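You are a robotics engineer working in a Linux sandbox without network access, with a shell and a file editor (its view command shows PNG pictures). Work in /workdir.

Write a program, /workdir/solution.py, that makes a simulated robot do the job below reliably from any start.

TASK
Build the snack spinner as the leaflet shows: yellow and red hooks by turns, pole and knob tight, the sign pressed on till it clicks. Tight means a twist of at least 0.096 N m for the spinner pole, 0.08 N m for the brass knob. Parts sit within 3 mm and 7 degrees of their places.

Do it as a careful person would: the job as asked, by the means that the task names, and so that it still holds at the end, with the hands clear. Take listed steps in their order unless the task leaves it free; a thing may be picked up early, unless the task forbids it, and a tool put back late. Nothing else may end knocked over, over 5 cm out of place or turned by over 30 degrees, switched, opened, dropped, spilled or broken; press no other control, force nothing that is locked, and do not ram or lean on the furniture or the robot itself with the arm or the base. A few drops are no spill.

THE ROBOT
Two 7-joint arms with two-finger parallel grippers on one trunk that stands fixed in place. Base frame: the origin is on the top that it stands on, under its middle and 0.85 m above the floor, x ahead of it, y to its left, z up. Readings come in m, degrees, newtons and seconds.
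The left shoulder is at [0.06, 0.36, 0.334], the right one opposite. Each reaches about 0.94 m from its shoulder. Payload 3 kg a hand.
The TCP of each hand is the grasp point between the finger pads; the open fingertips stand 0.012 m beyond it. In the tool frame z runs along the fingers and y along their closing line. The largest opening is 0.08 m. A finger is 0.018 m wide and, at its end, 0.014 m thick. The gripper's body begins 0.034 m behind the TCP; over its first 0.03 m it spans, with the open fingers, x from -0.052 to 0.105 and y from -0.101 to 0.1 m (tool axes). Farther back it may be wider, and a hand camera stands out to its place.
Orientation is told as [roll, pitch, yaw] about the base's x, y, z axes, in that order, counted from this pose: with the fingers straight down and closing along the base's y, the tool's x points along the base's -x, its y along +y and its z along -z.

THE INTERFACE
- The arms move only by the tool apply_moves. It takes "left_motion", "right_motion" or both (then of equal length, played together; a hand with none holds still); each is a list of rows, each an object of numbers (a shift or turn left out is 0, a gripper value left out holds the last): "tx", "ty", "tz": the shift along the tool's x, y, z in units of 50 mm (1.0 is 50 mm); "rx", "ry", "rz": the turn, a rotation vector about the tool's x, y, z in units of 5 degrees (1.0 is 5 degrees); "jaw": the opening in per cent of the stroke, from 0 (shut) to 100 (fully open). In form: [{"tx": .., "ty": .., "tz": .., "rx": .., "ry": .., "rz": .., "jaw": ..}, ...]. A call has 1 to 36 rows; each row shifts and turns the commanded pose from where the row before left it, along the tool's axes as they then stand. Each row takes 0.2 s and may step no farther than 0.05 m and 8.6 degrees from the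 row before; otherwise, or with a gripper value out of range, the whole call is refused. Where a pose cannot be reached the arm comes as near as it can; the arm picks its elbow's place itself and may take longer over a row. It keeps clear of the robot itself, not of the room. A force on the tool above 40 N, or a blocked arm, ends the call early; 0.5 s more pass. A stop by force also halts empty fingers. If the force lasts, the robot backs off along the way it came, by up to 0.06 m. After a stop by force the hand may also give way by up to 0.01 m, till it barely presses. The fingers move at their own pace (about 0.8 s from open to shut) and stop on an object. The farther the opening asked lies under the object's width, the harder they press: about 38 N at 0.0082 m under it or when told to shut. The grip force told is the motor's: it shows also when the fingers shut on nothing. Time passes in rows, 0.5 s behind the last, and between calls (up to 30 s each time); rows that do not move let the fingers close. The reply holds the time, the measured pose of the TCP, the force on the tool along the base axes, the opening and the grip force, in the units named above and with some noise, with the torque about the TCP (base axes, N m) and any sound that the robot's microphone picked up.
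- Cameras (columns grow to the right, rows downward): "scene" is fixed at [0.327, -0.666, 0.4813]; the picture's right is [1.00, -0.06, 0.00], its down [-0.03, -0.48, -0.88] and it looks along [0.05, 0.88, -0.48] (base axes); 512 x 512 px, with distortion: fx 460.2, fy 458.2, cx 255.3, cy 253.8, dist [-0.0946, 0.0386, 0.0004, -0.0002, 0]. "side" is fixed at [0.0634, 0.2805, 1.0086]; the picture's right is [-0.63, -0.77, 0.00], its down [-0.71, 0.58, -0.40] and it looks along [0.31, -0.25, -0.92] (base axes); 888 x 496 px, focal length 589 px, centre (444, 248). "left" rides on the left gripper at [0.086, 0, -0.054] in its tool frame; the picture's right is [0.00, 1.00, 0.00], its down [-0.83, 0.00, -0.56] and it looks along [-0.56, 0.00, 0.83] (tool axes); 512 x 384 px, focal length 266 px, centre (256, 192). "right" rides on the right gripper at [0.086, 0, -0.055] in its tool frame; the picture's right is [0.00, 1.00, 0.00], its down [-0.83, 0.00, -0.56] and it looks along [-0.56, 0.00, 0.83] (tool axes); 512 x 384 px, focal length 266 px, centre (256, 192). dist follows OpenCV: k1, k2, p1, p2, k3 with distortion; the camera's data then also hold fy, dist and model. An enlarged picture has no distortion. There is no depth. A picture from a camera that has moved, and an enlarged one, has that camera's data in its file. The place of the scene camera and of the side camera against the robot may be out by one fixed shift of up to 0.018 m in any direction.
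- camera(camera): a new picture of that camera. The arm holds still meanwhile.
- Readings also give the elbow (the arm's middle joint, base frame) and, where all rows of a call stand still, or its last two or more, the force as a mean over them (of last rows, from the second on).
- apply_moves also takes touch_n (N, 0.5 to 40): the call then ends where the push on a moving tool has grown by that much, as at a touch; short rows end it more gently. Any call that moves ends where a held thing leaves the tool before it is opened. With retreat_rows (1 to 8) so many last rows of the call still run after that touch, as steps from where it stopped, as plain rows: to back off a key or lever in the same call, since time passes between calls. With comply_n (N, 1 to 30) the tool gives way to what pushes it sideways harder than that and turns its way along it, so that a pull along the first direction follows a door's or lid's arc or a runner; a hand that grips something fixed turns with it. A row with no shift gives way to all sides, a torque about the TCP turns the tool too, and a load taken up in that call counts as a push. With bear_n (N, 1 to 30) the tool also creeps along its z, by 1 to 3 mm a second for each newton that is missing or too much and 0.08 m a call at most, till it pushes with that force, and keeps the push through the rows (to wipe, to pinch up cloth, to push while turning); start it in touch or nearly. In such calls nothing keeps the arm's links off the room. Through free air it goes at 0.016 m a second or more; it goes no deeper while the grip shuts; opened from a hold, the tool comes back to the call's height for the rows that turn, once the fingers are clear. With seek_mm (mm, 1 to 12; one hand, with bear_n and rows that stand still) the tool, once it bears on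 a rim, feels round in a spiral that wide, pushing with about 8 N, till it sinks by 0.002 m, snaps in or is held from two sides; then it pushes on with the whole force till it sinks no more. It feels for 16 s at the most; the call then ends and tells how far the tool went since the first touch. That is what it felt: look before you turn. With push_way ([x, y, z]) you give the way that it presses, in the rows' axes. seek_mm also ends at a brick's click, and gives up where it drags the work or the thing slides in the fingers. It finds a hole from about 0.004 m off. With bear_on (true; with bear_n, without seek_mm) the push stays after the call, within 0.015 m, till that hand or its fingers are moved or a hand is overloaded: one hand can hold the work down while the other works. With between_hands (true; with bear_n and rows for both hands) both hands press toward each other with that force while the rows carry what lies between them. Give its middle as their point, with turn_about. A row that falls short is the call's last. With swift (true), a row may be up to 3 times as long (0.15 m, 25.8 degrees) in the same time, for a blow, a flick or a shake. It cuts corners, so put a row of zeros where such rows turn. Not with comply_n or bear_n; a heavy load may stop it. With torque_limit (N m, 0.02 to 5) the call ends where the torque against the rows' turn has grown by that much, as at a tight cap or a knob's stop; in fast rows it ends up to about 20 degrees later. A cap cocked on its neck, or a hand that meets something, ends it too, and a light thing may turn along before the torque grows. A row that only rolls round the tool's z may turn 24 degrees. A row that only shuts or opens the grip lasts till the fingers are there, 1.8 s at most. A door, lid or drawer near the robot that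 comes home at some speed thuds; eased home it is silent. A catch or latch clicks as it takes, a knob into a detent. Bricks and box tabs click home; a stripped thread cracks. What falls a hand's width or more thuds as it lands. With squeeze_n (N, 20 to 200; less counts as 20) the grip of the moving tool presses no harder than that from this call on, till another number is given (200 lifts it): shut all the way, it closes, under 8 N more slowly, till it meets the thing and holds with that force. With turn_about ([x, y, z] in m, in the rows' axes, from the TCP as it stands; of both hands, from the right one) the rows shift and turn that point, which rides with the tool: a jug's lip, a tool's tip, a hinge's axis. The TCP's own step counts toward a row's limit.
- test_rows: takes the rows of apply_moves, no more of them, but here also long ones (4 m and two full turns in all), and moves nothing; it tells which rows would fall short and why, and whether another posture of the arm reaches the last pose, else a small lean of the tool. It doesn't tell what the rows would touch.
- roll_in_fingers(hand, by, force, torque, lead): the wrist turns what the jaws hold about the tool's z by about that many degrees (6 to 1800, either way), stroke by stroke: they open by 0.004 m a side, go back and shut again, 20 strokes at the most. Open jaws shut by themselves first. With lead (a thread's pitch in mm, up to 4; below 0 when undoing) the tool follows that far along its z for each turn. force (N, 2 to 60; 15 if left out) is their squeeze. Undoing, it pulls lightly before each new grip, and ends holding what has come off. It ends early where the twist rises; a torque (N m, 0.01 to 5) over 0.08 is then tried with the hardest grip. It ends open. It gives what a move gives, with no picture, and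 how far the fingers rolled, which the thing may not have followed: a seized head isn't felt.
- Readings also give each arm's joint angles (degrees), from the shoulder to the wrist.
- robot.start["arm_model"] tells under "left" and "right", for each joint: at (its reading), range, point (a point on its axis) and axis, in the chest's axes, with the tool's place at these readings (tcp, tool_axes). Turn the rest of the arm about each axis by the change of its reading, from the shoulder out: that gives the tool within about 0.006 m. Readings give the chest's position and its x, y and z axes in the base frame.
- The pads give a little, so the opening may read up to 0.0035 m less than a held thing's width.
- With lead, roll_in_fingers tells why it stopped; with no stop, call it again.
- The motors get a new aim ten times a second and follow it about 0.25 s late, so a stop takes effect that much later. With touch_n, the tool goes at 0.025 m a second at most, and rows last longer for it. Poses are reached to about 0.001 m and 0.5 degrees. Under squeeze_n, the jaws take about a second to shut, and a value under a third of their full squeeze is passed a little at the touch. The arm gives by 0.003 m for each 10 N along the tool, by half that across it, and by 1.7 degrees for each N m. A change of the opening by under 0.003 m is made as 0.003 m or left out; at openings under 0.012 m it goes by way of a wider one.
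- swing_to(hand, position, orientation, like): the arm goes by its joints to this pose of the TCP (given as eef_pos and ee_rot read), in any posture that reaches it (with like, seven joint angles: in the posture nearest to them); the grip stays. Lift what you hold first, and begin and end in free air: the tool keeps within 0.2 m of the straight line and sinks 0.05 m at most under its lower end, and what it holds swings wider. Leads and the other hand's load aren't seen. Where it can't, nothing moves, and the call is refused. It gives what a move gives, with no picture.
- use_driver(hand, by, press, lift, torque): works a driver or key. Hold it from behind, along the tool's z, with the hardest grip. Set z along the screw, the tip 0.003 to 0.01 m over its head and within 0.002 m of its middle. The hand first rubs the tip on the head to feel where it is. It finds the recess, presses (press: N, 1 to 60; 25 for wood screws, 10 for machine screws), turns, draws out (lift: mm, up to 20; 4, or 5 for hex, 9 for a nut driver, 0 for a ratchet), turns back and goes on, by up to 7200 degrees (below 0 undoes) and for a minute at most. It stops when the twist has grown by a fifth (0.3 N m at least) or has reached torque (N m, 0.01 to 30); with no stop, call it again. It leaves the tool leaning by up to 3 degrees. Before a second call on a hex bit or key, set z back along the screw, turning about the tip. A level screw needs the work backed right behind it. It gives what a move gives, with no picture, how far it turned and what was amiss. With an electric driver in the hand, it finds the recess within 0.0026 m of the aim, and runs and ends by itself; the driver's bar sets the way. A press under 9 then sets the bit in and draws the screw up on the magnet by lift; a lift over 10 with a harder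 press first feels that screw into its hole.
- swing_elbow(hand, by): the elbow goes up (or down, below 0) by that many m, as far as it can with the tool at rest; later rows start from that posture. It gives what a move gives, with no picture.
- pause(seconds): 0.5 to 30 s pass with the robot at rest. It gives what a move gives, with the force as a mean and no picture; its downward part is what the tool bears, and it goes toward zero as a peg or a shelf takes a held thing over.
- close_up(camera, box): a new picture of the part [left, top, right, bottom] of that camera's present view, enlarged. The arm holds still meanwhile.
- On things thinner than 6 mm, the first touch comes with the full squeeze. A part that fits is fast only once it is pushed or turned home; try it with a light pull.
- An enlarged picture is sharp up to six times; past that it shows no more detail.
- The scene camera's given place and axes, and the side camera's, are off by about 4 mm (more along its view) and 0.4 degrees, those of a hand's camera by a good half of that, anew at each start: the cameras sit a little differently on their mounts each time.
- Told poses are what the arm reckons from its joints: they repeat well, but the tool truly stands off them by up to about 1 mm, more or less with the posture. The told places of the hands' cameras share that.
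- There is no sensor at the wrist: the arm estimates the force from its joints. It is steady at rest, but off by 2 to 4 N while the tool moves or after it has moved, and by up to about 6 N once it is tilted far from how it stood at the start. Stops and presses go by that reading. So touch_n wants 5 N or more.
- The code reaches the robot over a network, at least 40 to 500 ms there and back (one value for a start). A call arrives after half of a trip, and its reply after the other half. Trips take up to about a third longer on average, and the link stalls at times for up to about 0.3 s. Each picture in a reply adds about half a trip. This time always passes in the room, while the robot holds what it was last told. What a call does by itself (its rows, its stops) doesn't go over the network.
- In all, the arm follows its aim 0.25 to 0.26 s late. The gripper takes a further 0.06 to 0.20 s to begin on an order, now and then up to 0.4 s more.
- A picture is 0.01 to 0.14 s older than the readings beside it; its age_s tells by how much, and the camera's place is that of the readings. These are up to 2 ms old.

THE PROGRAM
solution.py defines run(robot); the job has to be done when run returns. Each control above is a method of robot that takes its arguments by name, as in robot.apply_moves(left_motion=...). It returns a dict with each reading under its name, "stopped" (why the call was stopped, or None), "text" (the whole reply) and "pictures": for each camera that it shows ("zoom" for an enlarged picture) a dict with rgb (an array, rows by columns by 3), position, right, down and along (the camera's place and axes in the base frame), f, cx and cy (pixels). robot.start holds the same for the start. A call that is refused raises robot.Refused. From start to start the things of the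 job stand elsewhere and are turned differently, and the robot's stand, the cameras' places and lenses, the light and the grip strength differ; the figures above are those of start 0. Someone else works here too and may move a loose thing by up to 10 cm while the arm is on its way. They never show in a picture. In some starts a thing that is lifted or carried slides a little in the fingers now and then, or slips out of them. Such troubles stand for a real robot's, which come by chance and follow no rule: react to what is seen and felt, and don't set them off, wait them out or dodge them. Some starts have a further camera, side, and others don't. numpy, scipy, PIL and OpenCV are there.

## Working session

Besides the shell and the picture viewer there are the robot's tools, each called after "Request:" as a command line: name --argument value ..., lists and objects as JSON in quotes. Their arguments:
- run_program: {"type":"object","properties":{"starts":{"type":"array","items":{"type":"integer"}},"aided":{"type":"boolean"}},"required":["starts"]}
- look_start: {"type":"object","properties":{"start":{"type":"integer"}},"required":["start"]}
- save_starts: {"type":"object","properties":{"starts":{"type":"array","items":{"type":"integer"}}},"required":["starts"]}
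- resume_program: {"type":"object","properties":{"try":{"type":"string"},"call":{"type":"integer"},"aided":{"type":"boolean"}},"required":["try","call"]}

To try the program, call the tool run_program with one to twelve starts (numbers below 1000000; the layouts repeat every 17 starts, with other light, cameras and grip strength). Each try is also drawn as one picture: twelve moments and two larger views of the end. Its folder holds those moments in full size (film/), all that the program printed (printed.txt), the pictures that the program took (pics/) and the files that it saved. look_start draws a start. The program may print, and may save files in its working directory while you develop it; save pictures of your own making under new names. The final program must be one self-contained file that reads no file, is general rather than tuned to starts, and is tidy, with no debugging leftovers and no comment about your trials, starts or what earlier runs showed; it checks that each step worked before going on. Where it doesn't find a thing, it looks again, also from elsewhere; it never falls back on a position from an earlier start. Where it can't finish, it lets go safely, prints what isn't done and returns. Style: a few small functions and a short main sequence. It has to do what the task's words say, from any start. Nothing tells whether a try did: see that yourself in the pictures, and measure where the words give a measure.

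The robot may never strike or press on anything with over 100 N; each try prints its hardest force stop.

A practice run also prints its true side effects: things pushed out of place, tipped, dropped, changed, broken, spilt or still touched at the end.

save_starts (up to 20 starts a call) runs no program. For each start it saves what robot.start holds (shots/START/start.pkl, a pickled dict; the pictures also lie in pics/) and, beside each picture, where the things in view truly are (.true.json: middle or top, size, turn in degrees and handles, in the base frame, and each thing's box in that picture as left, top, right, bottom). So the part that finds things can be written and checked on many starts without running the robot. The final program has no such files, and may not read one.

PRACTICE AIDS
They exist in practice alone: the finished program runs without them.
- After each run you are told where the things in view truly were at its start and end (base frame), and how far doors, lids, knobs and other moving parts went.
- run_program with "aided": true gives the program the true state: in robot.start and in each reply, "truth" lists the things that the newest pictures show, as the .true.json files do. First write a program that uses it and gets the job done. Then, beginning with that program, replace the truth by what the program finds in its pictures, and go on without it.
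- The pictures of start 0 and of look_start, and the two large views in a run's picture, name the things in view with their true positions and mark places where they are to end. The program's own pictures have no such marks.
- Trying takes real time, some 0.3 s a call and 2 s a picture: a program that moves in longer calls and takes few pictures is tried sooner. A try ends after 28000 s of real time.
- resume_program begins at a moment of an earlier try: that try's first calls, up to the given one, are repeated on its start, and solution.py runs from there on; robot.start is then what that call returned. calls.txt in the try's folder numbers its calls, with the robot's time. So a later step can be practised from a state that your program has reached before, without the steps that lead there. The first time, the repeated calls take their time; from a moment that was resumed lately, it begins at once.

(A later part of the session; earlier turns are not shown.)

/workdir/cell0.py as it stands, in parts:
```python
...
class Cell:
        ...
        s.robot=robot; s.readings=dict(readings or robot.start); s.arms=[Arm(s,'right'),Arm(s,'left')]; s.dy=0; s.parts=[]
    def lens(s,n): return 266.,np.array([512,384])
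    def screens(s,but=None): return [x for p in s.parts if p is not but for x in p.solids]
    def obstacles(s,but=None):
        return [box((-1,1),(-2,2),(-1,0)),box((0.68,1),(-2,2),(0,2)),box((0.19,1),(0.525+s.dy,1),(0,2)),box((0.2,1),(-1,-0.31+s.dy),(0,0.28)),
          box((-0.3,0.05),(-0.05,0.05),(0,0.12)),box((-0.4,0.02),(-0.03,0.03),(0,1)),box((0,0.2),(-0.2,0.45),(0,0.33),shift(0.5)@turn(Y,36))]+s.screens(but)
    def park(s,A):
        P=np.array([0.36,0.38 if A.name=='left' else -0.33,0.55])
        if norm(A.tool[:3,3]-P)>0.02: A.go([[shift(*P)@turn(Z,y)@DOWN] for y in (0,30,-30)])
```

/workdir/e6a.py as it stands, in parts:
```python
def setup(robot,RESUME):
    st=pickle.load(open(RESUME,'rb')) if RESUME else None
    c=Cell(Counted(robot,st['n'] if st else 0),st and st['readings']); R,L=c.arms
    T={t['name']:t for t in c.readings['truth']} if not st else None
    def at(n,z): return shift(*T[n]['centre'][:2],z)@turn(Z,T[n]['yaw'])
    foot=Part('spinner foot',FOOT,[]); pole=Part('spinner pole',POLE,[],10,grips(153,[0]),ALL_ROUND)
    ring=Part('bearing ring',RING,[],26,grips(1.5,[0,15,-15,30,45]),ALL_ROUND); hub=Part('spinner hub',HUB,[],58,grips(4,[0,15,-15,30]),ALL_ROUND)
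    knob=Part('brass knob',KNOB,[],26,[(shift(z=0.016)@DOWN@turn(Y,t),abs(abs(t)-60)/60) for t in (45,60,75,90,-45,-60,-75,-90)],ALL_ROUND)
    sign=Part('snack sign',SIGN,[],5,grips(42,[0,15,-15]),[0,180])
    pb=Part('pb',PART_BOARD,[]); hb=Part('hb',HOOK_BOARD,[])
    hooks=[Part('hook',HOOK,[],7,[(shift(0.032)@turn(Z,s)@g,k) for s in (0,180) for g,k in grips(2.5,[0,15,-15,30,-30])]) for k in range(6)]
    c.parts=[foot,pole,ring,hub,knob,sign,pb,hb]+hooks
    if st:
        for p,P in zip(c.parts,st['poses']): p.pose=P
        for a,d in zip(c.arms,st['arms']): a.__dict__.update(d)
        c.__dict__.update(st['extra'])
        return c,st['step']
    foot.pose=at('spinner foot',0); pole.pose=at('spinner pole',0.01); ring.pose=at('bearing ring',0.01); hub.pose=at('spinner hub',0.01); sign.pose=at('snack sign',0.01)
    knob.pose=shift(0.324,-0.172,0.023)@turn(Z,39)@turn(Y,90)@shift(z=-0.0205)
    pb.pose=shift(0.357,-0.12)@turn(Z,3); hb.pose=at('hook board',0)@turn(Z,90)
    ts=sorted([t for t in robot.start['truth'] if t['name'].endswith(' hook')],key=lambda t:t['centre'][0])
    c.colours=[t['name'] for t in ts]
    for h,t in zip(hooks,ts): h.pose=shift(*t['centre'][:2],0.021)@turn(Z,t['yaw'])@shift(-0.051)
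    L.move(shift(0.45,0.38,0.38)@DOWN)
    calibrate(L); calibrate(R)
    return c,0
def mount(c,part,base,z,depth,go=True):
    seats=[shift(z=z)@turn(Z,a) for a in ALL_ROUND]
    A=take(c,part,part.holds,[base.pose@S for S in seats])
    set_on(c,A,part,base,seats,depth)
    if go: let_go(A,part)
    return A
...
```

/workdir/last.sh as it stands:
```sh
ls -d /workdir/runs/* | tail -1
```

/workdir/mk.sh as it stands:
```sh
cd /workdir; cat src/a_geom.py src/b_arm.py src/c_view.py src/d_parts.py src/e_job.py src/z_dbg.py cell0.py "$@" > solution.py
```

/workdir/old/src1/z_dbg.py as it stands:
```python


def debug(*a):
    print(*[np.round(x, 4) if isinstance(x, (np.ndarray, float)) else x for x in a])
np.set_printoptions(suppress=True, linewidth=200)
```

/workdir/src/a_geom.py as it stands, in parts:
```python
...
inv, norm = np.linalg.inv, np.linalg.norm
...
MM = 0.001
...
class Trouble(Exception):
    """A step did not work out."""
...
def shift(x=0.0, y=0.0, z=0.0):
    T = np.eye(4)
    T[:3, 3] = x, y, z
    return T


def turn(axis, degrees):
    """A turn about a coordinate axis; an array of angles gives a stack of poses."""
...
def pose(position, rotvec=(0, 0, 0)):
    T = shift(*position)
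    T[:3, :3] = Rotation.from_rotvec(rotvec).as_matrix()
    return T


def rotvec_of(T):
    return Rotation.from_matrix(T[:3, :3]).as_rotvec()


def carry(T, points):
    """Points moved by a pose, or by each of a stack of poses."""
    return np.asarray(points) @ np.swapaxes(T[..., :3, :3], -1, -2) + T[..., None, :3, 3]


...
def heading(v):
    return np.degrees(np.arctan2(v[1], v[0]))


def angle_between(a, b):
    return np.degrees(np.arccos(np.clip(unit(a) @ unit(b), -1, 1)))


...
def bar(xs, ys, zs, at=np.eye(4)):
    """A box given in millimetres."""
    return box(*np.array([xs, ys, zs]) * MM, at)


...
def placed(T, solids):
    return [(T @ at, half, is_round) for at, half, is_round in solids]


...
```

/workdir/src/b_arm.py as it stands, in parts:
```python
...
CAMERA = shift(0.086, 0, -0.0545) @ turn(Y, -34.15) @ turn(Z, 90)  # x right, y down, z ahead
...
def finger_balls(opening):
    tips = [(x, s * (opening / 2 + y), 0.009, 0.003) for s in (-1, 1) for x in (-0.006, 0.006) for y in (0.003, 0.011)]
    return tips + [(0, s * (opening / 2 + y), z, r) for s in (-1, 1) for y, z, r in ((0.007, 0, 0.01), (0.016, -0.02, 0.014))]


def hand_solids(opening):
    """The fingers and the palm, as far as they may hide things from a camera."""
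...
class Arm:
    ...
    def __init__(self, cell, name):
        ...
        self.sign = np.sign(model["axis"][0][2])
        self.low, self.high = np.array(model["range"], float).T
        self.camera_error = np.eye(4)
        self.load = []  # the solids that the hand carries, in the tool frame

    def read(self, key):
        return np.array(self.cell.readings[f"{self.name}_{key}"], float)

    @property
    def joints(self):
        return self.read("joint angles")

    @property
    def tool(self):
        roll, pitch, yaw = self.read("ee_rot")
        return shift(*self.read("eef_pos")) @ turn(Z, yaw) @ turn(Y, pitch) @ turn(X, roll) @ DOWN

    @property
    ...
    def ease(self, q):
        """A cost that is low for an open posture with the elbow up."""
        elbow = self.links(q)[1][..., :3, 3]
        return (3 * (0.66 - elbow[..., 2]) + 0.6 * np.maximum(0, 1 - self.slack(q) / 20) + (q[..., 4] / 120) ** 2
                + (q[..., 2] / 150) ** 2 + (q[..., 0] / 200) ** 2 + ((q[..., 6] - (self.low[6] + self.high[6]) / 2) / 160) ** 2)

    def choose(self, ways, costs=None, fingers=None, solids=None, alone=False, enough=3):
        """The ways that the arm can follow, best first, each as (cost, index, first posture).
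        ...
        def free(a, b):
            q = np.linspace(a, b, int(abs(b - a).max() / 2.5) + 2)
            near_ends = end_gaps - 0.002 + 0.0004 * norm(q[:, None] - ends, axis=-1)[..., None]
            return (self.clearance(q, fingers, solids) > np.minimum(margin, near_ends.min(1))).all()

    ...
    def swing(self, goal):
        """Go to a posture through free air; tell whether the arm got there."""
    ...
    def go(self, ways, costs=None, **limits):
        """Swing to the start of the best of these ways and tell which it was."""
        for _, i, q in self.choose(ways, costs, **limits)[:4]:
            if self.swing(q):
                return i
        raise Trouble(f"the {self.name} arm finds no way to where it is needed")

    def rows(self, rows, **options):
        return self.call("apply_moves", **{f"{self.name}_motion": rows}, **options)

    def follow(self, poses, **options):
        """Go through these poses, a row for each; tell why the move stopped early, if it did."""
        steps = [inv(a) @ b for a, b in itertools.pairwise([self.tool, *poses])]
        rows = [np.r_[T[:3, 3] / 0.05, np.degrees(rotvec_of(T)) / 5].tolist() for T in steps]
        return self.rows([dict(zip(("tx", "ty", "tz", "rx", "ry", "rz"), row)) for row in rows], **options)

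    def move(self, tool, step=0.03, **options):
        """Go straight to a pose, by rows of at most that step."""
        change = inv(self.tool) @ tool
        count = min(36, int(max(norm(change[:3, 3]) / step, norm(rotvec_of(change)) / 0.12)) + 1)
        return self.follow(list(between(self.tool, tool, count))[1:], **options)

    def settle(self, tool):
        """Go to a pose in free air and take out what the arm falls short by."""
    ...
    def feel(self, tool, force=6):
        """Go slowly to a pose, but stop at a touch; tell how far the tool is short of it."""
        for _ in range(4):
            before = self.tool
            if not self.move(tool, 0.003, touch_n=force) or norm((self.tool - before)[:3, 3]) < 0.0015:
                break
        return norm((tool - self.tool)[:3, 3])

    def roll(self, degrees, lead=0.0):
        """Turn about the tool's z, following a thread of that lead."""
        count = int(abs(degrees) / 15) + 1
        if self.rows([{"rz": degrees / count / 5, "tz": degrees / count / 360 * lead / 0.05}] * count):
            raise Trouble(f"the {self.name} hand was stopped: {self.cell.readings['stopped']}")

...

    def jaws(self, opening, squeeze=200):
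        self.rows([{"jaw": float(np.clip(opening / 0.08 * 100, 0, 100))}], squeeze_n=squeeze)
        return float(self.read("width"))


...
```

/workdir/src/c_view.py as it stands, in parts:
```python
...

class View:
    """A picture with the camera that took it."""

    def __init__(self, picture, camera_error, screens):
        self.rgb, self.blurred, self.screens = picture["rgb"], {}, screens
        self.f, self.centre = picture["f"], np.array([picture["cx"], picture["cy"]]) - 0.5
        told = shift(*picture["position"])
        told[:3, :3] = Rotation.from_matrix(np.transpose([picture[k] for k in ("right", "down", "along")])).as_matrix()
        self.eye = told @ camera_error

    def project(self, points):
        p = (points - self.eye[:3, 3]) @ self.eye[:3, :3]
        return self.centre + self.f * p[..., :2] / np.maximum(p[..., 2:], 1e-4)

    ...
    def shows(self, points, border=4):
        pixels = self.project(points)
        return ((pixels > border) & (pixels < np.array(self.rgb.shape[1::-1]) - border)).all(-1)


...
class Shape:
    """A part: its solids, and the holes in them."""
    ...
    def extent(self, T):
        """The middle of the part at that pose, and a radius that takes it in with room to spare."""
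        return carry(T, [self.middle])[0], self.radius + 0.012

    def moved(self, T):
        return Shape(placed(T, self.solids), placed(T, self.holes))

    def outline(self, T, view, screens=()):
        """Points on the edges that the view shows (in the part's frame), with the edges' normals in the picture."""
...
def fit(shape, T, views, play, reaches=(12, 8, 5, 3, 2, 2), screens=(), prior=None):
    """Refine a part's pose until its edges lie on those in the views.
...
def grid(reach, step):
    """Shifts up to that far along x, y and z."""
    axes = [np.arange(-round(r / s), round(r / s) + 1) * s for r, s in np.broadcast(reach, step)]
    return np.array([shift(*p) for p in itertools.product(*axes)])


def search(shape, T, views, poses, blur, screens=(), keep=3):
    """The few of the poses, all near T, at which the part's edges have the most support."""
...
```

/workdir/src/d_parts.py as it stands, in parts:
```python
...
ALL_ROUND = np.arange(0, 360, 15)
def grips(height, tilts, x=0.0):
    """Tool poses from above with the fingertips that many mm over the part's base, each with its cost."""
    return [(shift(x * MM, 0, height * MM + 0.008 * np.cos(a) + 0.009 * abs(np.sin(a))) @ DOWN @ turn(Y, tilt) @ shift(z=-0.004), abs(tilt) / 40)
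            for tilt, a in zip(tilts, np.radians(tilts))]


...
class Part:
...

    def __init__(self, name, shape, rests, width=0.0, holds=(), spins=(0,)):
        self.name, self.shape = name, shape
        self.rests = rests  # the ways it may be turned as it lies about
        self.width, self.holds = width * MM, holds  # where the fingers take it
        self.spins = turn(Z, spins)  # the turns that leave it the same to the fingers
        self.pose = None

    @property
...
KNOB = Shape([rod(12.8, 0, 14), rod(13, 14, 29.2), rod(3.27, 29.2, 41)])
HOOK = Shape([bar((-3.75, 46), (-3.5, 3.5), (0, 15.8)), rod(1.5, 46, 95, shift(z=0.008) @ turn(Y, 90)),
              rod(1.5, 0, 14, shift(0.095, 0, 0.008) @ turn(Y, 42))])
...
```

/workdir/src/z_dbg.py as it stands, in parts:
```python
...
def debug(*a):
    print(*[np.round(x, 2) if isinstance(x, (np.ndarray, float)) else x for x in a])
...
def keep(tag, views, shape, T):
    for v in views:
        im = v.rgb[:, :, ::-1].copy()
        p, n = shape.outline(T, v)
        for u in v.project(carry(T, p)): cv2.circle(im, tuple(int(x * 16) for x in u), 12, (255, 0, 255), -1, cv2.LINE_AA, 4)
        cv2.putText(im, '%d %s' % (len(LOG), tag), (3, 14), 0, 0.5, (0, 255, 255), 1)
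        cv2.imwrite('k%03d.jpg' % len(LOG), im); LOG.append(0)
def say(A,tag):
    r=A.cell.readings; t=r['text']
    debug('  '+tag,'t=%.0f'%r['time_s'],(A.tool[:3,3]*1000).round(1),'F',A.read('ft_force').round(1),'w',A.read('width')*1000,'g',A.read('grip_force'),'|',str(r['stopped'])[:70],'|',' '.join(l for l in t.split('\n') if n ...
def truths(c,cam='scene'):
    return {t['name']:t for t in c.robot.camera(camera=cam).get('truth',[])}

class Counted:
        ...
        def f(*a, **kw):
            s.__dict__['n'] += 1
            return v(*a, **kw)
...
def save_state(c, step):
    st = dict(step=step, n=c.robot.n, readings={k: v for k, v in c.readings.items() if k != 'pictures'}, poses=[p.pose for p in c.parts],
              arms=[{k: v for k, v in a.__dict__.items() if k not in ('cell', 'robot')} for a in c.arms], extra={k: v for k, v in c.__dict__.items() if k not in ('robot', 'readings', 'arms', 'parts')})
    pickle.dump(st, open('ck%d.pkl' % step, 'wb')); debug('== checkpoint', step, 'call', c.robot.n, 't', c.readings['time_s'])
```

View /tmp/m.png

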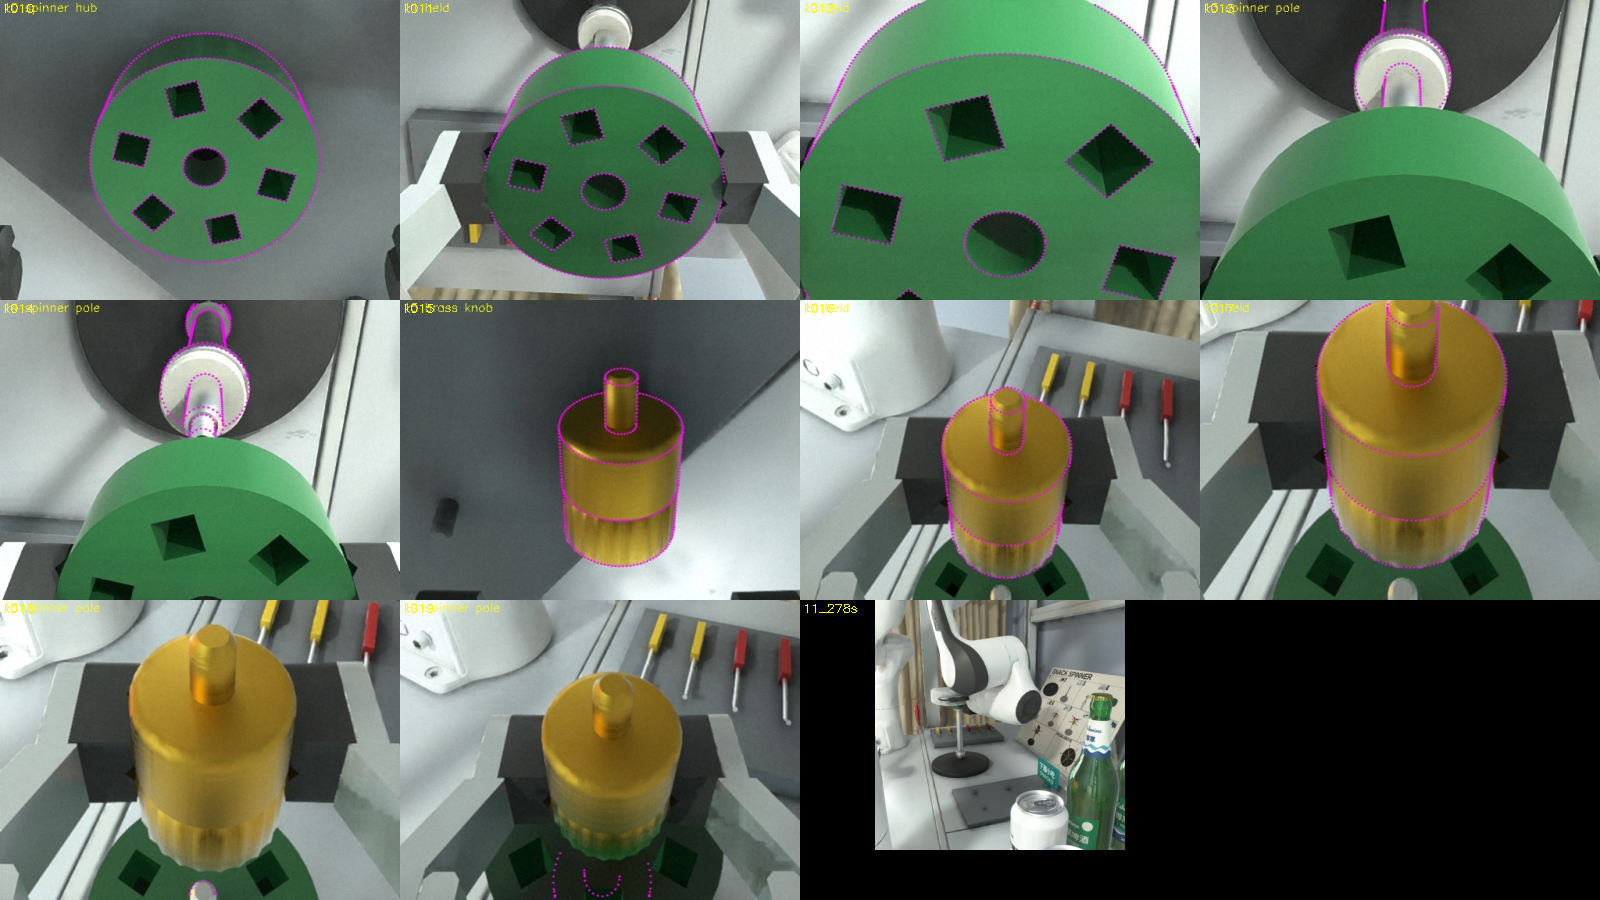

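```bash
cd /workdir && python3 - <<'E'
s=open('src/b_arm.py').read()
s=s.replace("/ 2) / 160) ** 2)","/ 2) / 300) ** 2)")
a=s.index('    @property\n    def eye'); b=s.index('    def jaws')
s=s[:a]+'''    def view_from(self, tool):
        """What the hand's camera would take in with the tool at that pose."""
        sample = self.cell.first_pictures[self.name]
        screens = placed(tool, hand_solids(self.read("width")) + self.load)
        return View(sample, tool @ CAMERA @ self.camera_error, screens)

    def picture(self, point=None, radius=None, with_load=True):
        """A picture from the hand's camera; with a point, enlarged so that it just shows that radius round it."""
        if point is None:
            reply = self.robot.camera(camera=self.name)
        else:
            whole = self.view_from(self.tool)
            half = whole.size / 2 * np.clip(whole.f * radius / carry(inv(whole.eye), [point])[0, Z] / (whole.size[1] / 2), 1 / 6, 1)
            corner = np.clip(whole.project(point) - half, 0, whole.size - 2 * half).astype(int)
            reply = self.robot.close_up(camera=self.name, box=[int(v) for v in (*corner, *(corner + 2 * half))])
        picture = next(iter(reply["pictures"].values()))
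        screens = [s for arm in self.cell.arms for s in placed(arm.tool, hand_solids(arm.read("width")) + arm.load * with_load)]
        return View(picture, told_eye(picture) @ self.camera_error, screens)

'''+s[b:]
open('src/b_arm.py','w').write(s)

s=open('src/c_view.py').read()
a=s.index('    def __init__(self, picture'); b=s.index('    def project')
s=s[:a]+'''    def __init__(self, picture, eye, screens):
        self.rgb, self.eye, self.screens, self.blurred = picture["rgb"], eye, screens, {}
        self.f, self.centre = picture["f"], np.array([picture["cx"], picture["cy"]]) - 0.5
        self.size = np.array(self.rgb.shape[1::-1])

'''+s[b:]
s=s.replace("np.array(self.rgb.shape[1::-1]) - border","self.size - border")
s=s.replace('''class View:''','''def told_eye(picture):
    eye = shift(*picture["position"])
    eye[:3, :3] = Rotation.from_matrix(np.transpose([picture[k] for k in ("right", "down", "along")])).as_matrix()
    return eye


class View:''')
open('src/c_view.py','w').write(s)

s=open('cell0.py').read()
s=s.replace("    def lens(s,n): return 266.,np.array([512,384])\n","    first_pictures={n:dict(rgb=np.zeros((384,512,3),np.uint8),f=266.,cx=256,cy=192) for n in ('left','right')}\n")
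open('cell0.py','w').write(s)
E
cat > src/e_job.py <<'E'


# ---------------------------------------------------------------- handling

OPEN_BY = 0.014  # how much wider than a part the fingers open
FEEL_ROUND = [(0, 0)] + [(r * np.cos(a), r * np.sin(a)) for r, n in ((0.001, 4), (0.002, 8)) for a in np.arange(n) * 2 * np.pi / n]


def above(T, height):
    return shift(z=height) @ T


def locate(part, guess, views, play, screens, reach=0.005, yaws=(0,)):
    """The pose near the guess at which the views show the part."""
    poses = (grid((reach, reach, 0), 0.001)[:, None] @ guess @ turn(Z, yaws)).reshape(-1, 4, 4)
    starts = search(part.shape, guess, views, poses, 3, screens)
    T, quality = max((fit(part.shape, S, views, play, (8, 5, 3, 2, 2), screens, guess) for S in starts), key=lambda f: f[1])
    D = inv(guess) @ T; debug("  locate", part.name, quality, T[:3, 3] * 1000, D[:3, 3] * 1000, np.degrees(rotvec_of(D)).round(1)); keep(part.name, views, part.shape, T)
    if quality < 0.35:
        raise Trouble(f"the {part.name} is not where it was")
    return T


def locate_spinner(cell, views):
    spinner = cell.spinner
    yaws = np.arange(-30, 31, 3) if spinner.shape.holes else (0,)
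    spinner.pose = locate(spinner, spinner.pose, views, (0.003, 0.003, 0.0007, 0.1, 0.1, 30), cell.screens(but=spinner), yaws=yaws)


def seat_cost(cell, arm, part, hold, seats):
    """How hard it is for the arm, holding the part that way, to set it on one of the seats."""
    fingers = finger_balls(part.width) + finger_balls(part.width + OPEN_BY)
    ways = [[above(cell.spinner.pose @ S @ hold, height) for height in (part.depth + 0.04, 0)] for S in seats]
    found = arm.choose(ways, None, fingers, cell.obstacles(but=part), True, 1)
    return found[0][0] if found else 99


def plan_grip(cell, part, holds, seats=(), then=()):
    """Bring a hand over the part, such that it can take it, make these moves with it and set it on one of the seats."""
    fingers = finger_balls(part.width) + finger_balls(part.width + OPEN_BY)
    solids, options = cell.obstacles(but=part), []
    for arm in cell.arms:
        holds_costs = [(hold, cost + (seat_cost(cell, arm, part, hold, seats) if len(seats) else 0)) for hold, cost in holds]
        tries = [(spin @ hold, cost) for hold, cost in holds_costs for spin in part.spins]
        ways = [[above(part.pose @ hold, 0.05), part.pose @ hold] + [part.pose @ T @ hold for T in then] for hold, _ in tries]
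        costs = [cost + 6 * abs(way[1][Z, Y]) for way, (_, cost) in zip(ways, tries)]
        options += [(cost + 0.5 * (arm.name == "left"), arm, tries[i][0], q) for cost, i, q in arm.choose(ways, costs, fingers, solids, True)]
    for cost, arm, hold, q in sorted(options, key=lambda option: option[0])[:6]:
        cell.park(arm.other)
        arm.jaws(part.width + OPEN_BY)
        if arm.swing(q):
            debug("grip", part.name, arm.name, cost, "tilt", angle_between((part.pose @ hold)[:3, 2], -np.eye(3)[2]), q.round())
            return arm, hold
    raise Trouble(f"no hand can take the {part.name}")


def reach_for(cell, part, holds, seats=(), then=()):
    """Put the open fingers of a hand round the part."""
    arm, hold = plan_grip(cell, part, holds, seats, then)
    view = arm.picture(*part.shape.extent(part.pose))
    part.pose = locate(part, part.pose, [view], (0.003, 0.003, 0.001, 1, 1, 2), cell.screens(but=part))
    arm.settle(above(part.pose @ hold, 0.025))
    if arm.feel(part.pose @ hold) > 0.002:
        raise Trouble(f"something is in the way at the {part.name}")
    return arm, hold


def take(cell, part, seats):
    """Pick the part up."""
    arm, hold = reach_for(cell, part, part.holds, seats)
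    width = arm.jaws(0); say(arm, "shut")
    if abs(width - part.width) > 0.003:
        raise Trouble(f"the fingers missed the {part.name}")
    arm.grip, part.pose = inv(hold), None
    arm.move(above(arm.tool, 0.02), 0.005)
    arm.move(above(arm.tool, 0.03))
    arm.load = placed(arm.grip, part.shape.solids)
    return arm


def measure_grip(arm, part):
    """Find how the part really lies in the fingers."""
    T, tool, shape = arm.tool @ arm.grip, arm.tool, part.shape.moved(arm.grip)
    views = [arm.picture(*part.shape.extent(T), with_load=False), arm.picture(T[:3, 3], 0.025, with_load=False)]
    pitches = np.arange(-12, 12, np.degrees(0.0006 / shape.radius))
    slides = (grid((0.007, 0, 0.007), 0.001)[:, None] @ turn(Y, pitches)).reshape(-1, 4, 4)
    starts = [tool] + search(shape, tool, views, tool @ slides, 4, keep=4)
    fits = [fit(shape, S, views, (0.003, 0.0003, 0.003, 0.5, 4, 1), (8, 5, 3, 2, 2)) for S in starts]
    tool, quality = max(fits, key=lambda f: f[1])
    D = inv(arm.tool) @ tool; debug("  held", part.name, quality, D[:3, 3] * 1000, np.degrees(rotvec_of(D)).round(1), np.array([f[1] for f in fits])); keep("held", views, shape, tool)
    arm.grip = inv(arm.tool) @ tool @ arm.grip
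    arm.load = placed(arm.grip, part.shape.solids)


def lookouts(cell, arm, part, seat):
    """Two places over the seat for the held part, from which the camera sees most of the spinner's top past it."""
    spinner, top = cell.spinner, above(seat, part.depth)[:3, 3]
    across = np.cross(arm.grip[Y, :3], (0, 0, 1))

    def seen(aside):
        points, _ = spinner.shape.outline(spinner.pose, arm.view_from(spinner.pose @ seat @ aside @ inv(arm.grip)))
        return np.exp(-norm(points - top, axis=1) / 0.03).sum()

    return [max((shift(*across * s) @ shift(z=part.depth + height) for s in np.arange(-0.075, 0.08, 0.025)), key=seen) for height in (0.05, 0.02)]


def set_on(cell, arm, part, seats, then=()):
    """Lower the held part on to one of the seats, which are given in the spinner's frame."""
    def tool(seat):
        return cell.spinner.pose @ seat @ inv(arm.grip)

    fingers = finger_balls(part.width) + finger_balls(part.width + OPEN_BY)
    stops = lookouts(cell, arm, part, seats[0]) + [shift(z=part.depth + 0.02), np.eye(4), *then]
    seat = seats[arm.go([[tool(S @ T) for T in stops] for S in seats], fingers=fingers)]
    debug("  at", arm.joints.round(), stops[0][:3, 3] * 1000, stops[1][:3, 3] * 1000)
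    measure_grip(arm, part)
    views = []
    for T in stops[:2]:
        arm.move(tool(seat @ T))
        views.append(arm.picture(above(cell.spinner.pose @ seat, part.depth)[:3, 3], 0.04))
    locate_spinner(cell, views)
    arm.move(above(tool(seat), part.depth + 0.02))
    arm.move(above(tool(seat), part.depth + 0.008))
    for x, y in FEEL_ROUND:
        if lower(arm, shift(x, y) @ cell.spinner.pose @ seat, part.depth):
            part.pose = cell.spinner.pose @ seat
            return seat
        arm.move(above(arm.tool, 0.004))
    raise Trouble(f"the {part.name} does not go on to the spinner")


def lower(arm, seat, depth):
    """Steer the held part's base down on to the seat; tell whether it got there."""
    def error():
        return (seat - arm.tool @ arm.grip)[:3, 3]

    log = []
    for _ in range(14):
        x, y, z = error(); log.append(error() * 1000)
        if -z < depth - 0.003:
            break
        if arm.move(shift(0.8 * x, 0.8 * y, -0.0015) @ arm.tool, touch_n=6) and error()[Z] - z < 0.0005:
            break
    debug("   ", " ".join("%.1f,%.1f,%.1f" % tuple(e) for e in log))
    if -error()[Z] < depth - 0.002:
        arm.feel(shift(0, 0, error()[Z] - 0.004) @ arm.tool)
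    say(arm, "down"); debug("  left", error() * 1000)
    return -error()[Z] < 0.003


def let_go(arm, part):
    arm.load = []
    arm.jaws(part.width + OPEN_BY)
    arm.move(above(arm.tool, 0.05), 0.015)


def screw(cell, arm, part, hold, lead, squeeze):
    """Turn the part that is between the fingers, stroke by stroke, until they slip on it."""
    start, slips = part.pose @ hold, 0
    for stroke in range(20):
        arm.jaws(0, squeeze)
        if stroke == 0:
            arm.follow([part.pose @ turn(Z, -a) @ shift(z=-a / 360 * lead) @ inv(part.pose) @ arm.tool for a in range(8, 121, 8)])
        else:
            arm.roll(120, lead)
        twist = float(arm.read("torque")[Z]); snd = cell.readings["text"].count("crack")
        t = truths(cell)
        arm.jaws(part.width + 0.008)
        twist -= float(arm.read("torque")[Z])
        debug("  stroke", stroke, twist, arm.tool[:3, 3] * 1000, [(t[k]["yaw"], t[k]["centre"][2]) for k in (part.name, "spinner foot") if k in t], snd)
        slips = slips + 1 if twist > 0.08 else 0
        if slips == 2:
            break
        arm.roll(-120, lead)
        arm.settle(start)
    arm.load = []
    arm.move(above(arm.tool, 0.05), 0.015)


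STROKE = turn(Z, [-30, -60, -90, -120])


def join(cell, part, seat):
    """From now on the part counts as a piece of the spinner."""
    old, new = cell.spinner.shape, part.shape.moved(seat)
    cell.spinner.shape, part.pose = Shape(old.solids + new.solids, old.holes + new.holes), None
E
python3 - <<'E'
s=open('/workdir/src/d_parts.py').read()
s=s.replace("holds=(), spins=(0,)):","holds=(), spins=(0,), depth=0.0):").replace("        self.pose = None\n","        self.depth = depth * MM  # how far it goes down from its first touch to its seat\n        self.pose = None\n")
s=s.replace("HOOK = Shape([bar((-3.75, 46), (-3.5, 3.5), (0, 15.8)),","HOOK = Shape([bar((-3.75, 46), (-3.5, 3.5), (0, 15.8)), bar((-3.8, 3.8), (-3.8, 3.8), (-12.7, 0)),")
open('/workdir/src/d_parts.py','w').write(s)
s=open('/workdir/src/z_dbg.py').read()
s=s.replace("poses=[p.pose for p in c.parts],","poses=[p.pose for p in c.parts], shape=(c.spinner.shape.solids, c.spinner.shape.holes),").replace("'arms', 'parts')","'arms', 'parts', 'spinner')")
open('/workdir/src/z_dbg.py','w').write(s)
s=open('/workdir/e6a.py').read()
s=s.replace("grips(153,[0]),ALL_ROUND)","grips(153,[0]),ALL_ROUND,9.5)").replace("30,45]),ALL_ROUND)","30,45]),ALL_ROUND,42)").replace("-15,30]),ALL_ROUND)","-15,30]),ALL_ROUND,34)").replace("-90)],ALL_ROUND)","-90)],ALL_ROUND,7)").replace("[0,180])","[0,180],12)").replace("30,-30])])","30,-30])],[0],15)")
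s=s.replace("+hooks\n","+hooks; c.spinner=foot\n").replace("        c.__dict__.update(st['extra'])","        c.__dict__.update(st['extra']); foot.shape=Shape(*st['shape'])")
a=s.index('def mount'); b=s.index('def go(')
s=s[:a]+'''def rnd(z): return [shift(z=z*MM)@turn(Z,a) for a in ALL_ROUND]
def mount(c,part,seats,then=()):
    A=take(c,part,seats); return A,set_on(c,A,part,seats,then)
'''+s[b:]
open('/workdir/e6a.py','w').write(s)
E
cat > e6b.py <<'E'
def run(robot):
    c,first=setup(robot,None)
    foot,pole,ring,hub,knob,sign,pb,hb,*hooks=c.parts
    def sp():
        A,S=mount(c,pole,rnd(26.5),STROKE); screw(c,A,pole,pole.holds[0][0],0.0015,28); join(c,pole,shift(z=0.022))
    def put(p,seats):
        A,S=mount(c,p,seats); let_go(A,p); return S
    def sr(): put(ring,rnd(172)); join(c,ring,shift(z=0.172))
    def sh(): S=put(hub,rnd(180)); foot.pose=foot.pose@S@shift(z=-0.18); join(c,hub,shift(z=0.18))
    def sk():
        A,h=reach_for(c,knob,grips(6,[0]),then=STROKE); screw(c,A,knob,h,0.001,20); join(c,knob,shift(z=0.204))
    go(c,first,[sp,sr,sh,lambda:put(knob,rnd(207)),sk])
E
sh mk.sh e6a.py e6b.py
```

```text
(no output)
```

Request:
run_program --starts '[3]' --aided true

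```text
start 3: the program ran to its end; ended at 538 s after 424 calls; force stops 0; side effects: none; picture: runs/027_start3/film.png
truly, at the start (base frame, m): spinner foot middle [0.274, 0.104, 0.018], turned -131.0 degrees; bearing ring middle [0.259, -0.153, 0.014], turned 135.0 degrees; spinner hub middle [0.356, -0.095, 0.021], turned -87.0 degrees; yellow hook middle [0.245, 0.354, 0.023], turned -90.0 degrees; yellow hook middle [0.285, 0.354, 0.023], turned -90.0 degrees; red hook middle [0.325, 0.354, 0.023], turned -90.0 degrees; red hook middle [0.365, 0.354, 0.023], turned -90.0 degrees; yellow hook middle [0.405, 0.354, 0.023], turned -90.0 degrees; red hook middle [0.445, 0.354, 0.023], turned -90.0 degrees; spinner pole middle [0.389, -0.163, 0.106], turned -87.0 degrees; brass knob middle [0.325, -0.174, 0.023], turned 39.0 degrees; snack sign middle [0.447, -0.116, 0.042], turned -87.0 degrees; spinner leaflet middle [0.62, 0.066, 0.133], turned -88.0 degrees; right curtain middle [0.176, 0.723, 0.359], slid to 0.6446 (shut 0.0, open 0.806); hook board middle [0.345, 0.35, 0.011], turned -90.0 degrees; bean packet middle [0.18, 0.59, 0.06], turned -90.0 degrees
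truly, at the end (base frame, m): spinner foot middle [0.274, 0.104, 0.018], turned -132.0 degrees; bearing ring middle [0.274, 0.104, 0.176], turned -131.0 degrees; spinner hub middle [0.274, 0.104, 0.191], turned -71.0 degrees; yellow hook middle [0.245, 0.354, 0.023], turned -90.0 degrees; yellow hook middle [0.285, 0.354, 0.023], turned -90.0 degrees; red hook middle [0.325, 0.354, 0.023], turned -90.0 degrees; red hook middle [0.365, 0.354, 0.023], turned -90.0 degrees; yellow hook middle [0.405, 0.354, 0.023], turned -90.0 degrees; red hook middle [0.445, 0.354, 0.023], turned -90.0 degrees; spinner pole middle [0.274, 0.104, 0.118], turned 63.0 degrees; brass knob middle [0.274, 0.104, 0.224], turned -24.0 degrees; snack sign middle [0.449, -0.117, 0.042], turned -86.0 degrees; pole board middle [0.36, -0.123, 0.011], turned -86.0 degrees; hook board middle [0.345, 0.35, 0.011], turned -90.0 degrees; spinner leaflet middle [0.62, 0.066, 0.133], turned -88.0 degrees; right curtain middle [0.176, 0.723, 0.359], slid to 0.6446 (shut 0.0, open 0.806)
truly, parts that move: right curtain slides from 0 (shut) to 806 (open) mm: 644.6 at the start, 644.6 to 644.6 on the way, 644.6 at the end; ring pull turns from 0 (shut) to 85 (open) degrees: -0 at the start, -0 to -0 on the way, -0 at the end
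= checkpoint 3 call 198 t 241.5
grip brass knob left 4.6 tilt 0.0 [ 45.  33.  18. 116. -18.  33. -65.]
  locate brass knob 0.63 [ 306.71 -185.02   21.61] [ 1.39  0.76 -1.13] [ 0.1 -0.4  0. ]
  shut t=261 [ 319.4 -175.1   22.2] F [-3.   1.8  3.7] w 25.5 g 28.9 | None | 
  at [ 21.  19.   4. 122.  35. 123.  23.] [-25.   0.  57.] [-75.   0.  27.]
  held brass knob 0.59 [-0.51  0.03 -0.08] [ 0.  -0.4  0.5] [0.59 0.59 0.5  0.41 0.59]
  locate spinner foot 0.76 [274.37 104.24   1.04] [-0.42 -0.39  0.53] [-0.   0.   0.1]
    -1.2,-0.1,-14.5 -0.2,-0.6,-13.6 0.2,0.4,-11.7 -0.4,-0.6,-10.5 0.3,0.5,-9.4 0.2,0.0,-7.5 0.2,-0.1,-6.4 0.0,-0.3,-4.7 0.2,-0.6,-3.4
  down t=285 [272.7 103.8 224.6] F [-3.4  0.9  0.1] w 25.1 g 28.7 | stopped in row 2 (left hand): the force on the tool changed by as much | 
  left [ 0.35  0.03 -0.05]
== checkpoint 4 call 236 t 287.5
grip brass knob right 0.86 tilt 0.34 [-31.  17.  99. 130. -21.  55. -73.]
  locate brass knob 0.6 [272.71 104.27 207.62] [ 0.44 -0.36 -0.41] [-0.  -1.3  0. ]
  stroke 0 0.05 [273.3 104.6 225.8] [(-144.0, 0.23), (-132.0, 0.018)] 0
  stroke 1 0.01 [274.4 104.3 225.3] [(96.0, 0.229), (-132.0, 0.018)] 0
  stroke 2 -0.05 [274.6 104.1 225. ] [(-25.0, 0.229), (-132.0, 0.018)] 0
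  stroke 3 0.04 [274.7 104.1 225.1] [(-145.0, 0.229), (-132.0, 0.018)] 0
  stroke 4 0.0 [273.6 104.5 225.5] [(95.0, 0.228), (-132.0, 0.018)] 0
  stroke 5 -0.06 [273.1 104.6 225.5] [(-26.0, 0.228), (-132.0, 0.018)] 0
  stroke 6 0.04 [273.2 104.7 225.3] [(-147.0, 0.228), (-132.0, 0.018)] 0
  stroke 7 0.01 [275.  104.4 225.3] [(95.0, 0.227), (-132.0, 0.018)] 0
  stroke 8 0.02 [273.7 104.5 225.8] [(-27.0, 0.227), (-132.0, 0.018)] 0
  stroke 9 0.01 [274.7 104.3 225.2] [(-147.0, 0.227), (-132.0, 0.018)] 0
  stroke 10 0.13 [273.2 104.3 225.7] [(93.0, 0.226), (-132.0, 0.018)] 0
  stroke 11 0.0 [275.  104.3 224.7] [(-30.0, 0.226), (-132.0, 0.018)] 0
  stroke 12 -0.02 [272.9 104.3 225.9] [(-151.0, 0.226), (-132.0, 0.018)] 0
  stroke 13 -0.03 [275.  104.5 225.5] [(88.0, 0.225), (-132.0, 0.018)] 0
  stroke 14 -0.02 [274.5 104.2 225.1] [(-32.0, 0.225), (-132.0, 0.018)] 0
  stroke 15 0.01 [274.7 103.9 226. ] [(-153.0, 0.225), (-132.0, 0.018)] 0
  stroke 16 -0.05 [274.7 104.3 226. ] [(86.0, 0.224), (-132.0, 0.018)] 0
  stroke 17 0.08 [273.  105.1 225.3] [(-24.0, 0.224), (-132.0, 0.018)] 0
  stroke 18 0.15 [272.  103.4 225.7] [(-24.0, 0.224), (-132.0, 0.018)] 0
  stroke 19 0.17 [273.5 104.4 226.3] [(-24.0, 0.224), (-132.0, 0.018)] 0
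== checkpoint 5 call 424 t 537.8
```

```bash
cd /workdir && cut -c1-200 $(sh last.sh)/printed.txt | grep -v "^    -\?[0-9]" | head -90
```

```text
cal left 0.88 [-0.69  0.8  -0.8 ] [-0.   -0.    0.07]
cal right 0.81 [ 1.87 -0.37 -4.37] [0.04 0.04 0.02]
== checkpoint 0 call 5 t 1.6
grip spinner pole right 1.36 tilt 0.0 [ 28. -19.   3. 156.   1.  42.  87.]
  locate spinner pole 0.71 [ 389.11 -163.67    9.84] [ 0.67  0.08 -0.16] [-0.1 -0.1 -0. ]
  shut t=18 [ 389.5 -163.7  175.1] F [ 0.4  1.5 -0.3] w 9.9 g 29.1 | None | 
  at [-26.  13.  92. 131. -17.  50. -16.] [ 0.   0.  59.5] [64.95 37.5  29.5 ]
  held spinner pole 0.65 [-0.38  0.19  0.55] [-0.1  0.   0. ] [0.65 0.62 0.47 0.64 0.65]
  locate spinner foot 0.77 [274.21 103.61   0.11] [0.16 0.41 0.11] [0. 0. 0.]
  down t=43 [273.9 103.8 191. ] F [-0.5 -0.2 -0.4] w 9.9 g 29.1 | stopped in row 2 (right hand): the force on the tool changed by as muc | 
  left [ 0.84 -0.5   1.17]
  stroke 0 0.0 [274.4 103.3 191.7] [(-57.0, 0.122), (-131.0, 0.018)] 0
  stroke 1 0.0 [273.5 103.6 191. ] [(-177.0, 0.121), (-131.0, 0.018)] 0
  stroke 2 0.03 [274.5 103.5 191. ] [(63.0, 0.121), (-131.0, 0.018)] 0
  stroke 3 -0.01 [274.  103.7 190.8] [(-57.0, 0.12), (-131.0, 0.018)] 0
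  stroke 4 -0.01 [273.9 103.6 190. ] [(-177.0, 0.12), (-131.0, 0.018)] 0
  stroke 5 -0.01 [273.9 103.6 190.6] [(63.0, 0.119), (-131.0, 0.018)] 0
  stroke 6 -0.02 [274.  103.7 191.1] [(-57.0, 0.119), (-131.0, 0.018)] 0
  stroke 7 -0.04 [273.7 102.6 191.1] [(-177.0, 0.119), (-131.0, 0.018)] 0
  stroke 8 0.13 [274.5 103.  190.9] [(69.0, 0.118), (-131.0, 0.018)] 0
  stroke 9 0.14 [274.  104.  191.4] [(63.0, 0.118), (-132.0, 0.018)] 0
== checkpoint 1 call 125 t 149.9
grip bearing ring left 5.29 tilt 30.0 [ 48.  29.  26. 125. -72.  43. -49.]
  locate bearing ring 0.85 [ 258.59 -151.9    10.33] [ 1.07 -0.49  0.33] [-0.3  0.1  0. ]
  shut t=172 [ 256.3 -151.8   27.5] F [-0.3  0.1  0. ] w 24.3 g 29.1 | None | 
  at [ 37. -14.  22. 139.  -9.  81. -26.] [17.68 17.68 92.  ] [17.68 17.68 62.  ]
  held bearing ring 0.74 [-0.77 -0.2   0.1 ] [ 0.   0.  -0.1] [0.74 0.74 0.45 0.48]
  locate spinner foot 0.61 [274.27 104.91  -0.48] [-1.02 -0.8  -0.59] [0.2 0.2 0. ]
  down t=196 [273.9 102.8 189.5] F [-2.3  1.2  2.2] w 24.3 g 29.0 | stopped in row 2 (left hand): the force on the tool changed by as much | 
  left [-0.14  0.54 -1.12]
== checkpoint 2 call 163 t 198.7
grip spinner hub right 2.28 tilt 0.0 [ 44.   9.  -2. 156.   1.  15.  23.]
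  locate spinner hub 0.9 [356.12 -94.98  10.1 ] [-0.02  0.12  0.1 ] [-0.  -0.  -0.4]
  shut t=215 [355.7 -95.1  26.5] F [1.  0.5 0.6] w 57.4 g 29.0 | None | 
  at [  5.  15.  59. 116. -15.  57.  38.] [-19.41  72.44  84.  ] [-19.41  72.44  54.  ]
  held spinner hub 0.84 [-0.54 -0.34  0.51] [0.2 0.1 0.4] [0.84 0.84 0.84 0.84 0.38]
  locate spinner foot 0.63 [274.88 103.97   0.51] [0.3  1.08 0.99] [ 0.   0.1 -0. ]
  down t=239 [273.6 103.6 196.4] F [ 1.   0.9 -0.2] w 57.4 g 28.8 | stopped in row 2 (right hand): the force on the tool changed by as muc | 
  left [-0.59  0.05  0.62]
== checkpoint 3 call 198 t 241.5
grip brass knob left 4.6 tilt 0.0 [ 45.  33.  18. 116. -18.  33. -65.]
  locate brass knob 0.63 [ 306.71 -185.02   21.61] [ 1.39  0.76 -1.13] [ 0.1 -0.4  0. ]
  shut t=261 [ 319.4 -175.1   22.2] F [-3.   1.8  3.7] w 25.5 g 28.9 | None | 
  at [ 21.  19.   4. 122.  35. 123.  23.] [-25.   0.  57.] [-75.   0.  27.]
  held brass knob 0.59 [-0.51  0.03 -0.08] [ 0.  -0.4  0.5] [0.59 0.59 0.5  0.41 0.59]
  locate spinner foot 0.76 [274.37 104.24   1.04] [-0.42 -0.39  0.53] [-0.   0.   0.1]
  down t=285 [272.7 103.8 224.6] F [-3.4  0.9  0.1] w 25.1 g 28.7 | stopped in row 2 (left hand): the force on the tool changed by as much | 
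  left [ 0.35  0.03 -0.05]
== checkpoint 4 call 236 t 287.5
grip brass knob right 0.86 tilt 0.34 [-31.  17.  99. 130. -21.  55. -73.]
  locate brass knob 0.6 [272.71 104.27 207.62] [ 0.44 -0.36 -0.41] [-0.  -1.3  0. ]
  stroke 0 0.05 [273.3 104.6 225.8] [(-144.0, 0.23), (-132.0, 0.018)] 0
  stroke 1 0.01 [274.4 104.3 225.3] [(96.0, 0.229), (-132.0, 0.018)] 0
  stroke 2 -0.05 [274.6 104.1 225. ] [(-25.0, 0.229), (-132.0, 0.018)] 0
  stroke 3 0.04 [274.7 104.1 225.1] [(-145.0, 0.229), (-132.0, 0.018)] 0
  stroke 4 0.0 [273.6 104.5 225.5] [(95.0, 0.228), (-132.0, 0.018)] 0
  stroke 5 -0.06 [273.1 104.6 225.5] [(-26.0, 0.228), (-132.0, 0.018)] 0
  stroke 6 0.04 [273.2 104.7 225.3] [(-147.0, 0.228), (-132.0, 0.018)] 0
  stroke 7 0.01 [275.  104.4 225.3] [(95.0, 0.227), (-132.0, 0.018)] 0
  stroke 8 0.02 [273.7 104.5 225.8] [(-27.0, 0.227), (-132.0, 0.018)] 0
  stroke 9 0.01 [274.7 104.3 225.2] [(-147.0, 0.227), (-132.0, 0.018)] 0
  stroke 10 0.13 [273.2 104.3 225.7] [(93.0, 0.226), (-132.0, 0.018)] 0
  stroke 11 0.0 [275.  104.3 224.7] [(-30.0, 0.226), (-132.0, 0.018)] 0
  stroke 12 -0.02 [272.9 104.3 225.9] [(-151.0, 0.226), (-132.0, 0.018)] 0
  stroke 13 -0.03 [275.  104.5 225.5] [(88.0, 0.225), (-132.0, 0.018)] 0
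  stroke 14 -0.02 [274.5 104.2 225.1] [(-32.0, 0.225), (-132.0, 0.018)] 0
  stroke 15 0.01 [274.7 103.9 226. ] [(-153.0, 0.225), (-132.0, 0.018)] 0
  stroke 16 -0.05 [274.7 104.3 226. ] [(86.0, 0.224), (-132.0, 0.018)] 0
  stroke 17 0.08 [273.  105.1 225.3] [(-24.0, 0.224), (-132.0, 0.018)] 0
  stroke 18 0.15 [272.  103.4 225.7] [(-24.0, 0.224), (-132.0, 0.018)] 0
  stroke 19 0.17 [273.5 104.4 226.3] [(-24.0, 0.224), (-132.0, 0.018)] 0
== checkpoint 5 call 424 t 537.8
```

```bash
cd /workdir && cat > e6c.py <<'E'
def run(robot):
    c,first=setup(robot,RES)
    foot,pole,ring,hub,knob,sign,pb,hb,*hooks=c.parts
    if not hasattr(c,'free'): c.free=[0,1,2,3,4,5]
    def put(p,seats):
        A,S=mount(c,p,seats); let_go(A,p); return S
    def hk(i):
        ks=[k for k in c.free if k%2==(c.colours[i][0]=='r')]
        seats=[turn(Z,60*k)@shift(0.019,0,0.202) for k in ks]
        S=put(hooks[i],seats); k=ks[[s is S for s in seats].index(True)]; c.free.remove(k); join(c,hooks[i],S)
        t=truths(c); debug('  hub',t['spinner hub']['yaw'],heading(foot.pose[:3,0]),k)
    def sg():
        seats=[turn(Z,60*k)@shift(z=0.2328) for k in range(6)]
        A=take(c,sign,seats)
        try: set_on(c,A,sign,seats)
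        except Trouble as t: debug(t)
        for n in (10,15,20,25,30):
            A.rows([{}]*5,bear_n=n); say(A,'bear %d'%n); debug((A.tool@A.grip)[:3,3]*1000)
        let_go(A,sign)
    go(c,first,[None]*5+[lambda i=i:hk(i) for i in (0,1,4,2,3,5)]+[sg])
E
echo "RES='/workdir/runs/027_start3/ck5.pkl'" > res.py; sh mk.sh e6a.py res.py e6c.py; tail -2 runs/027_start3/calls.txt
```

```text
423 536.4 s apply_moves
424 537.8 s apply_moves
```

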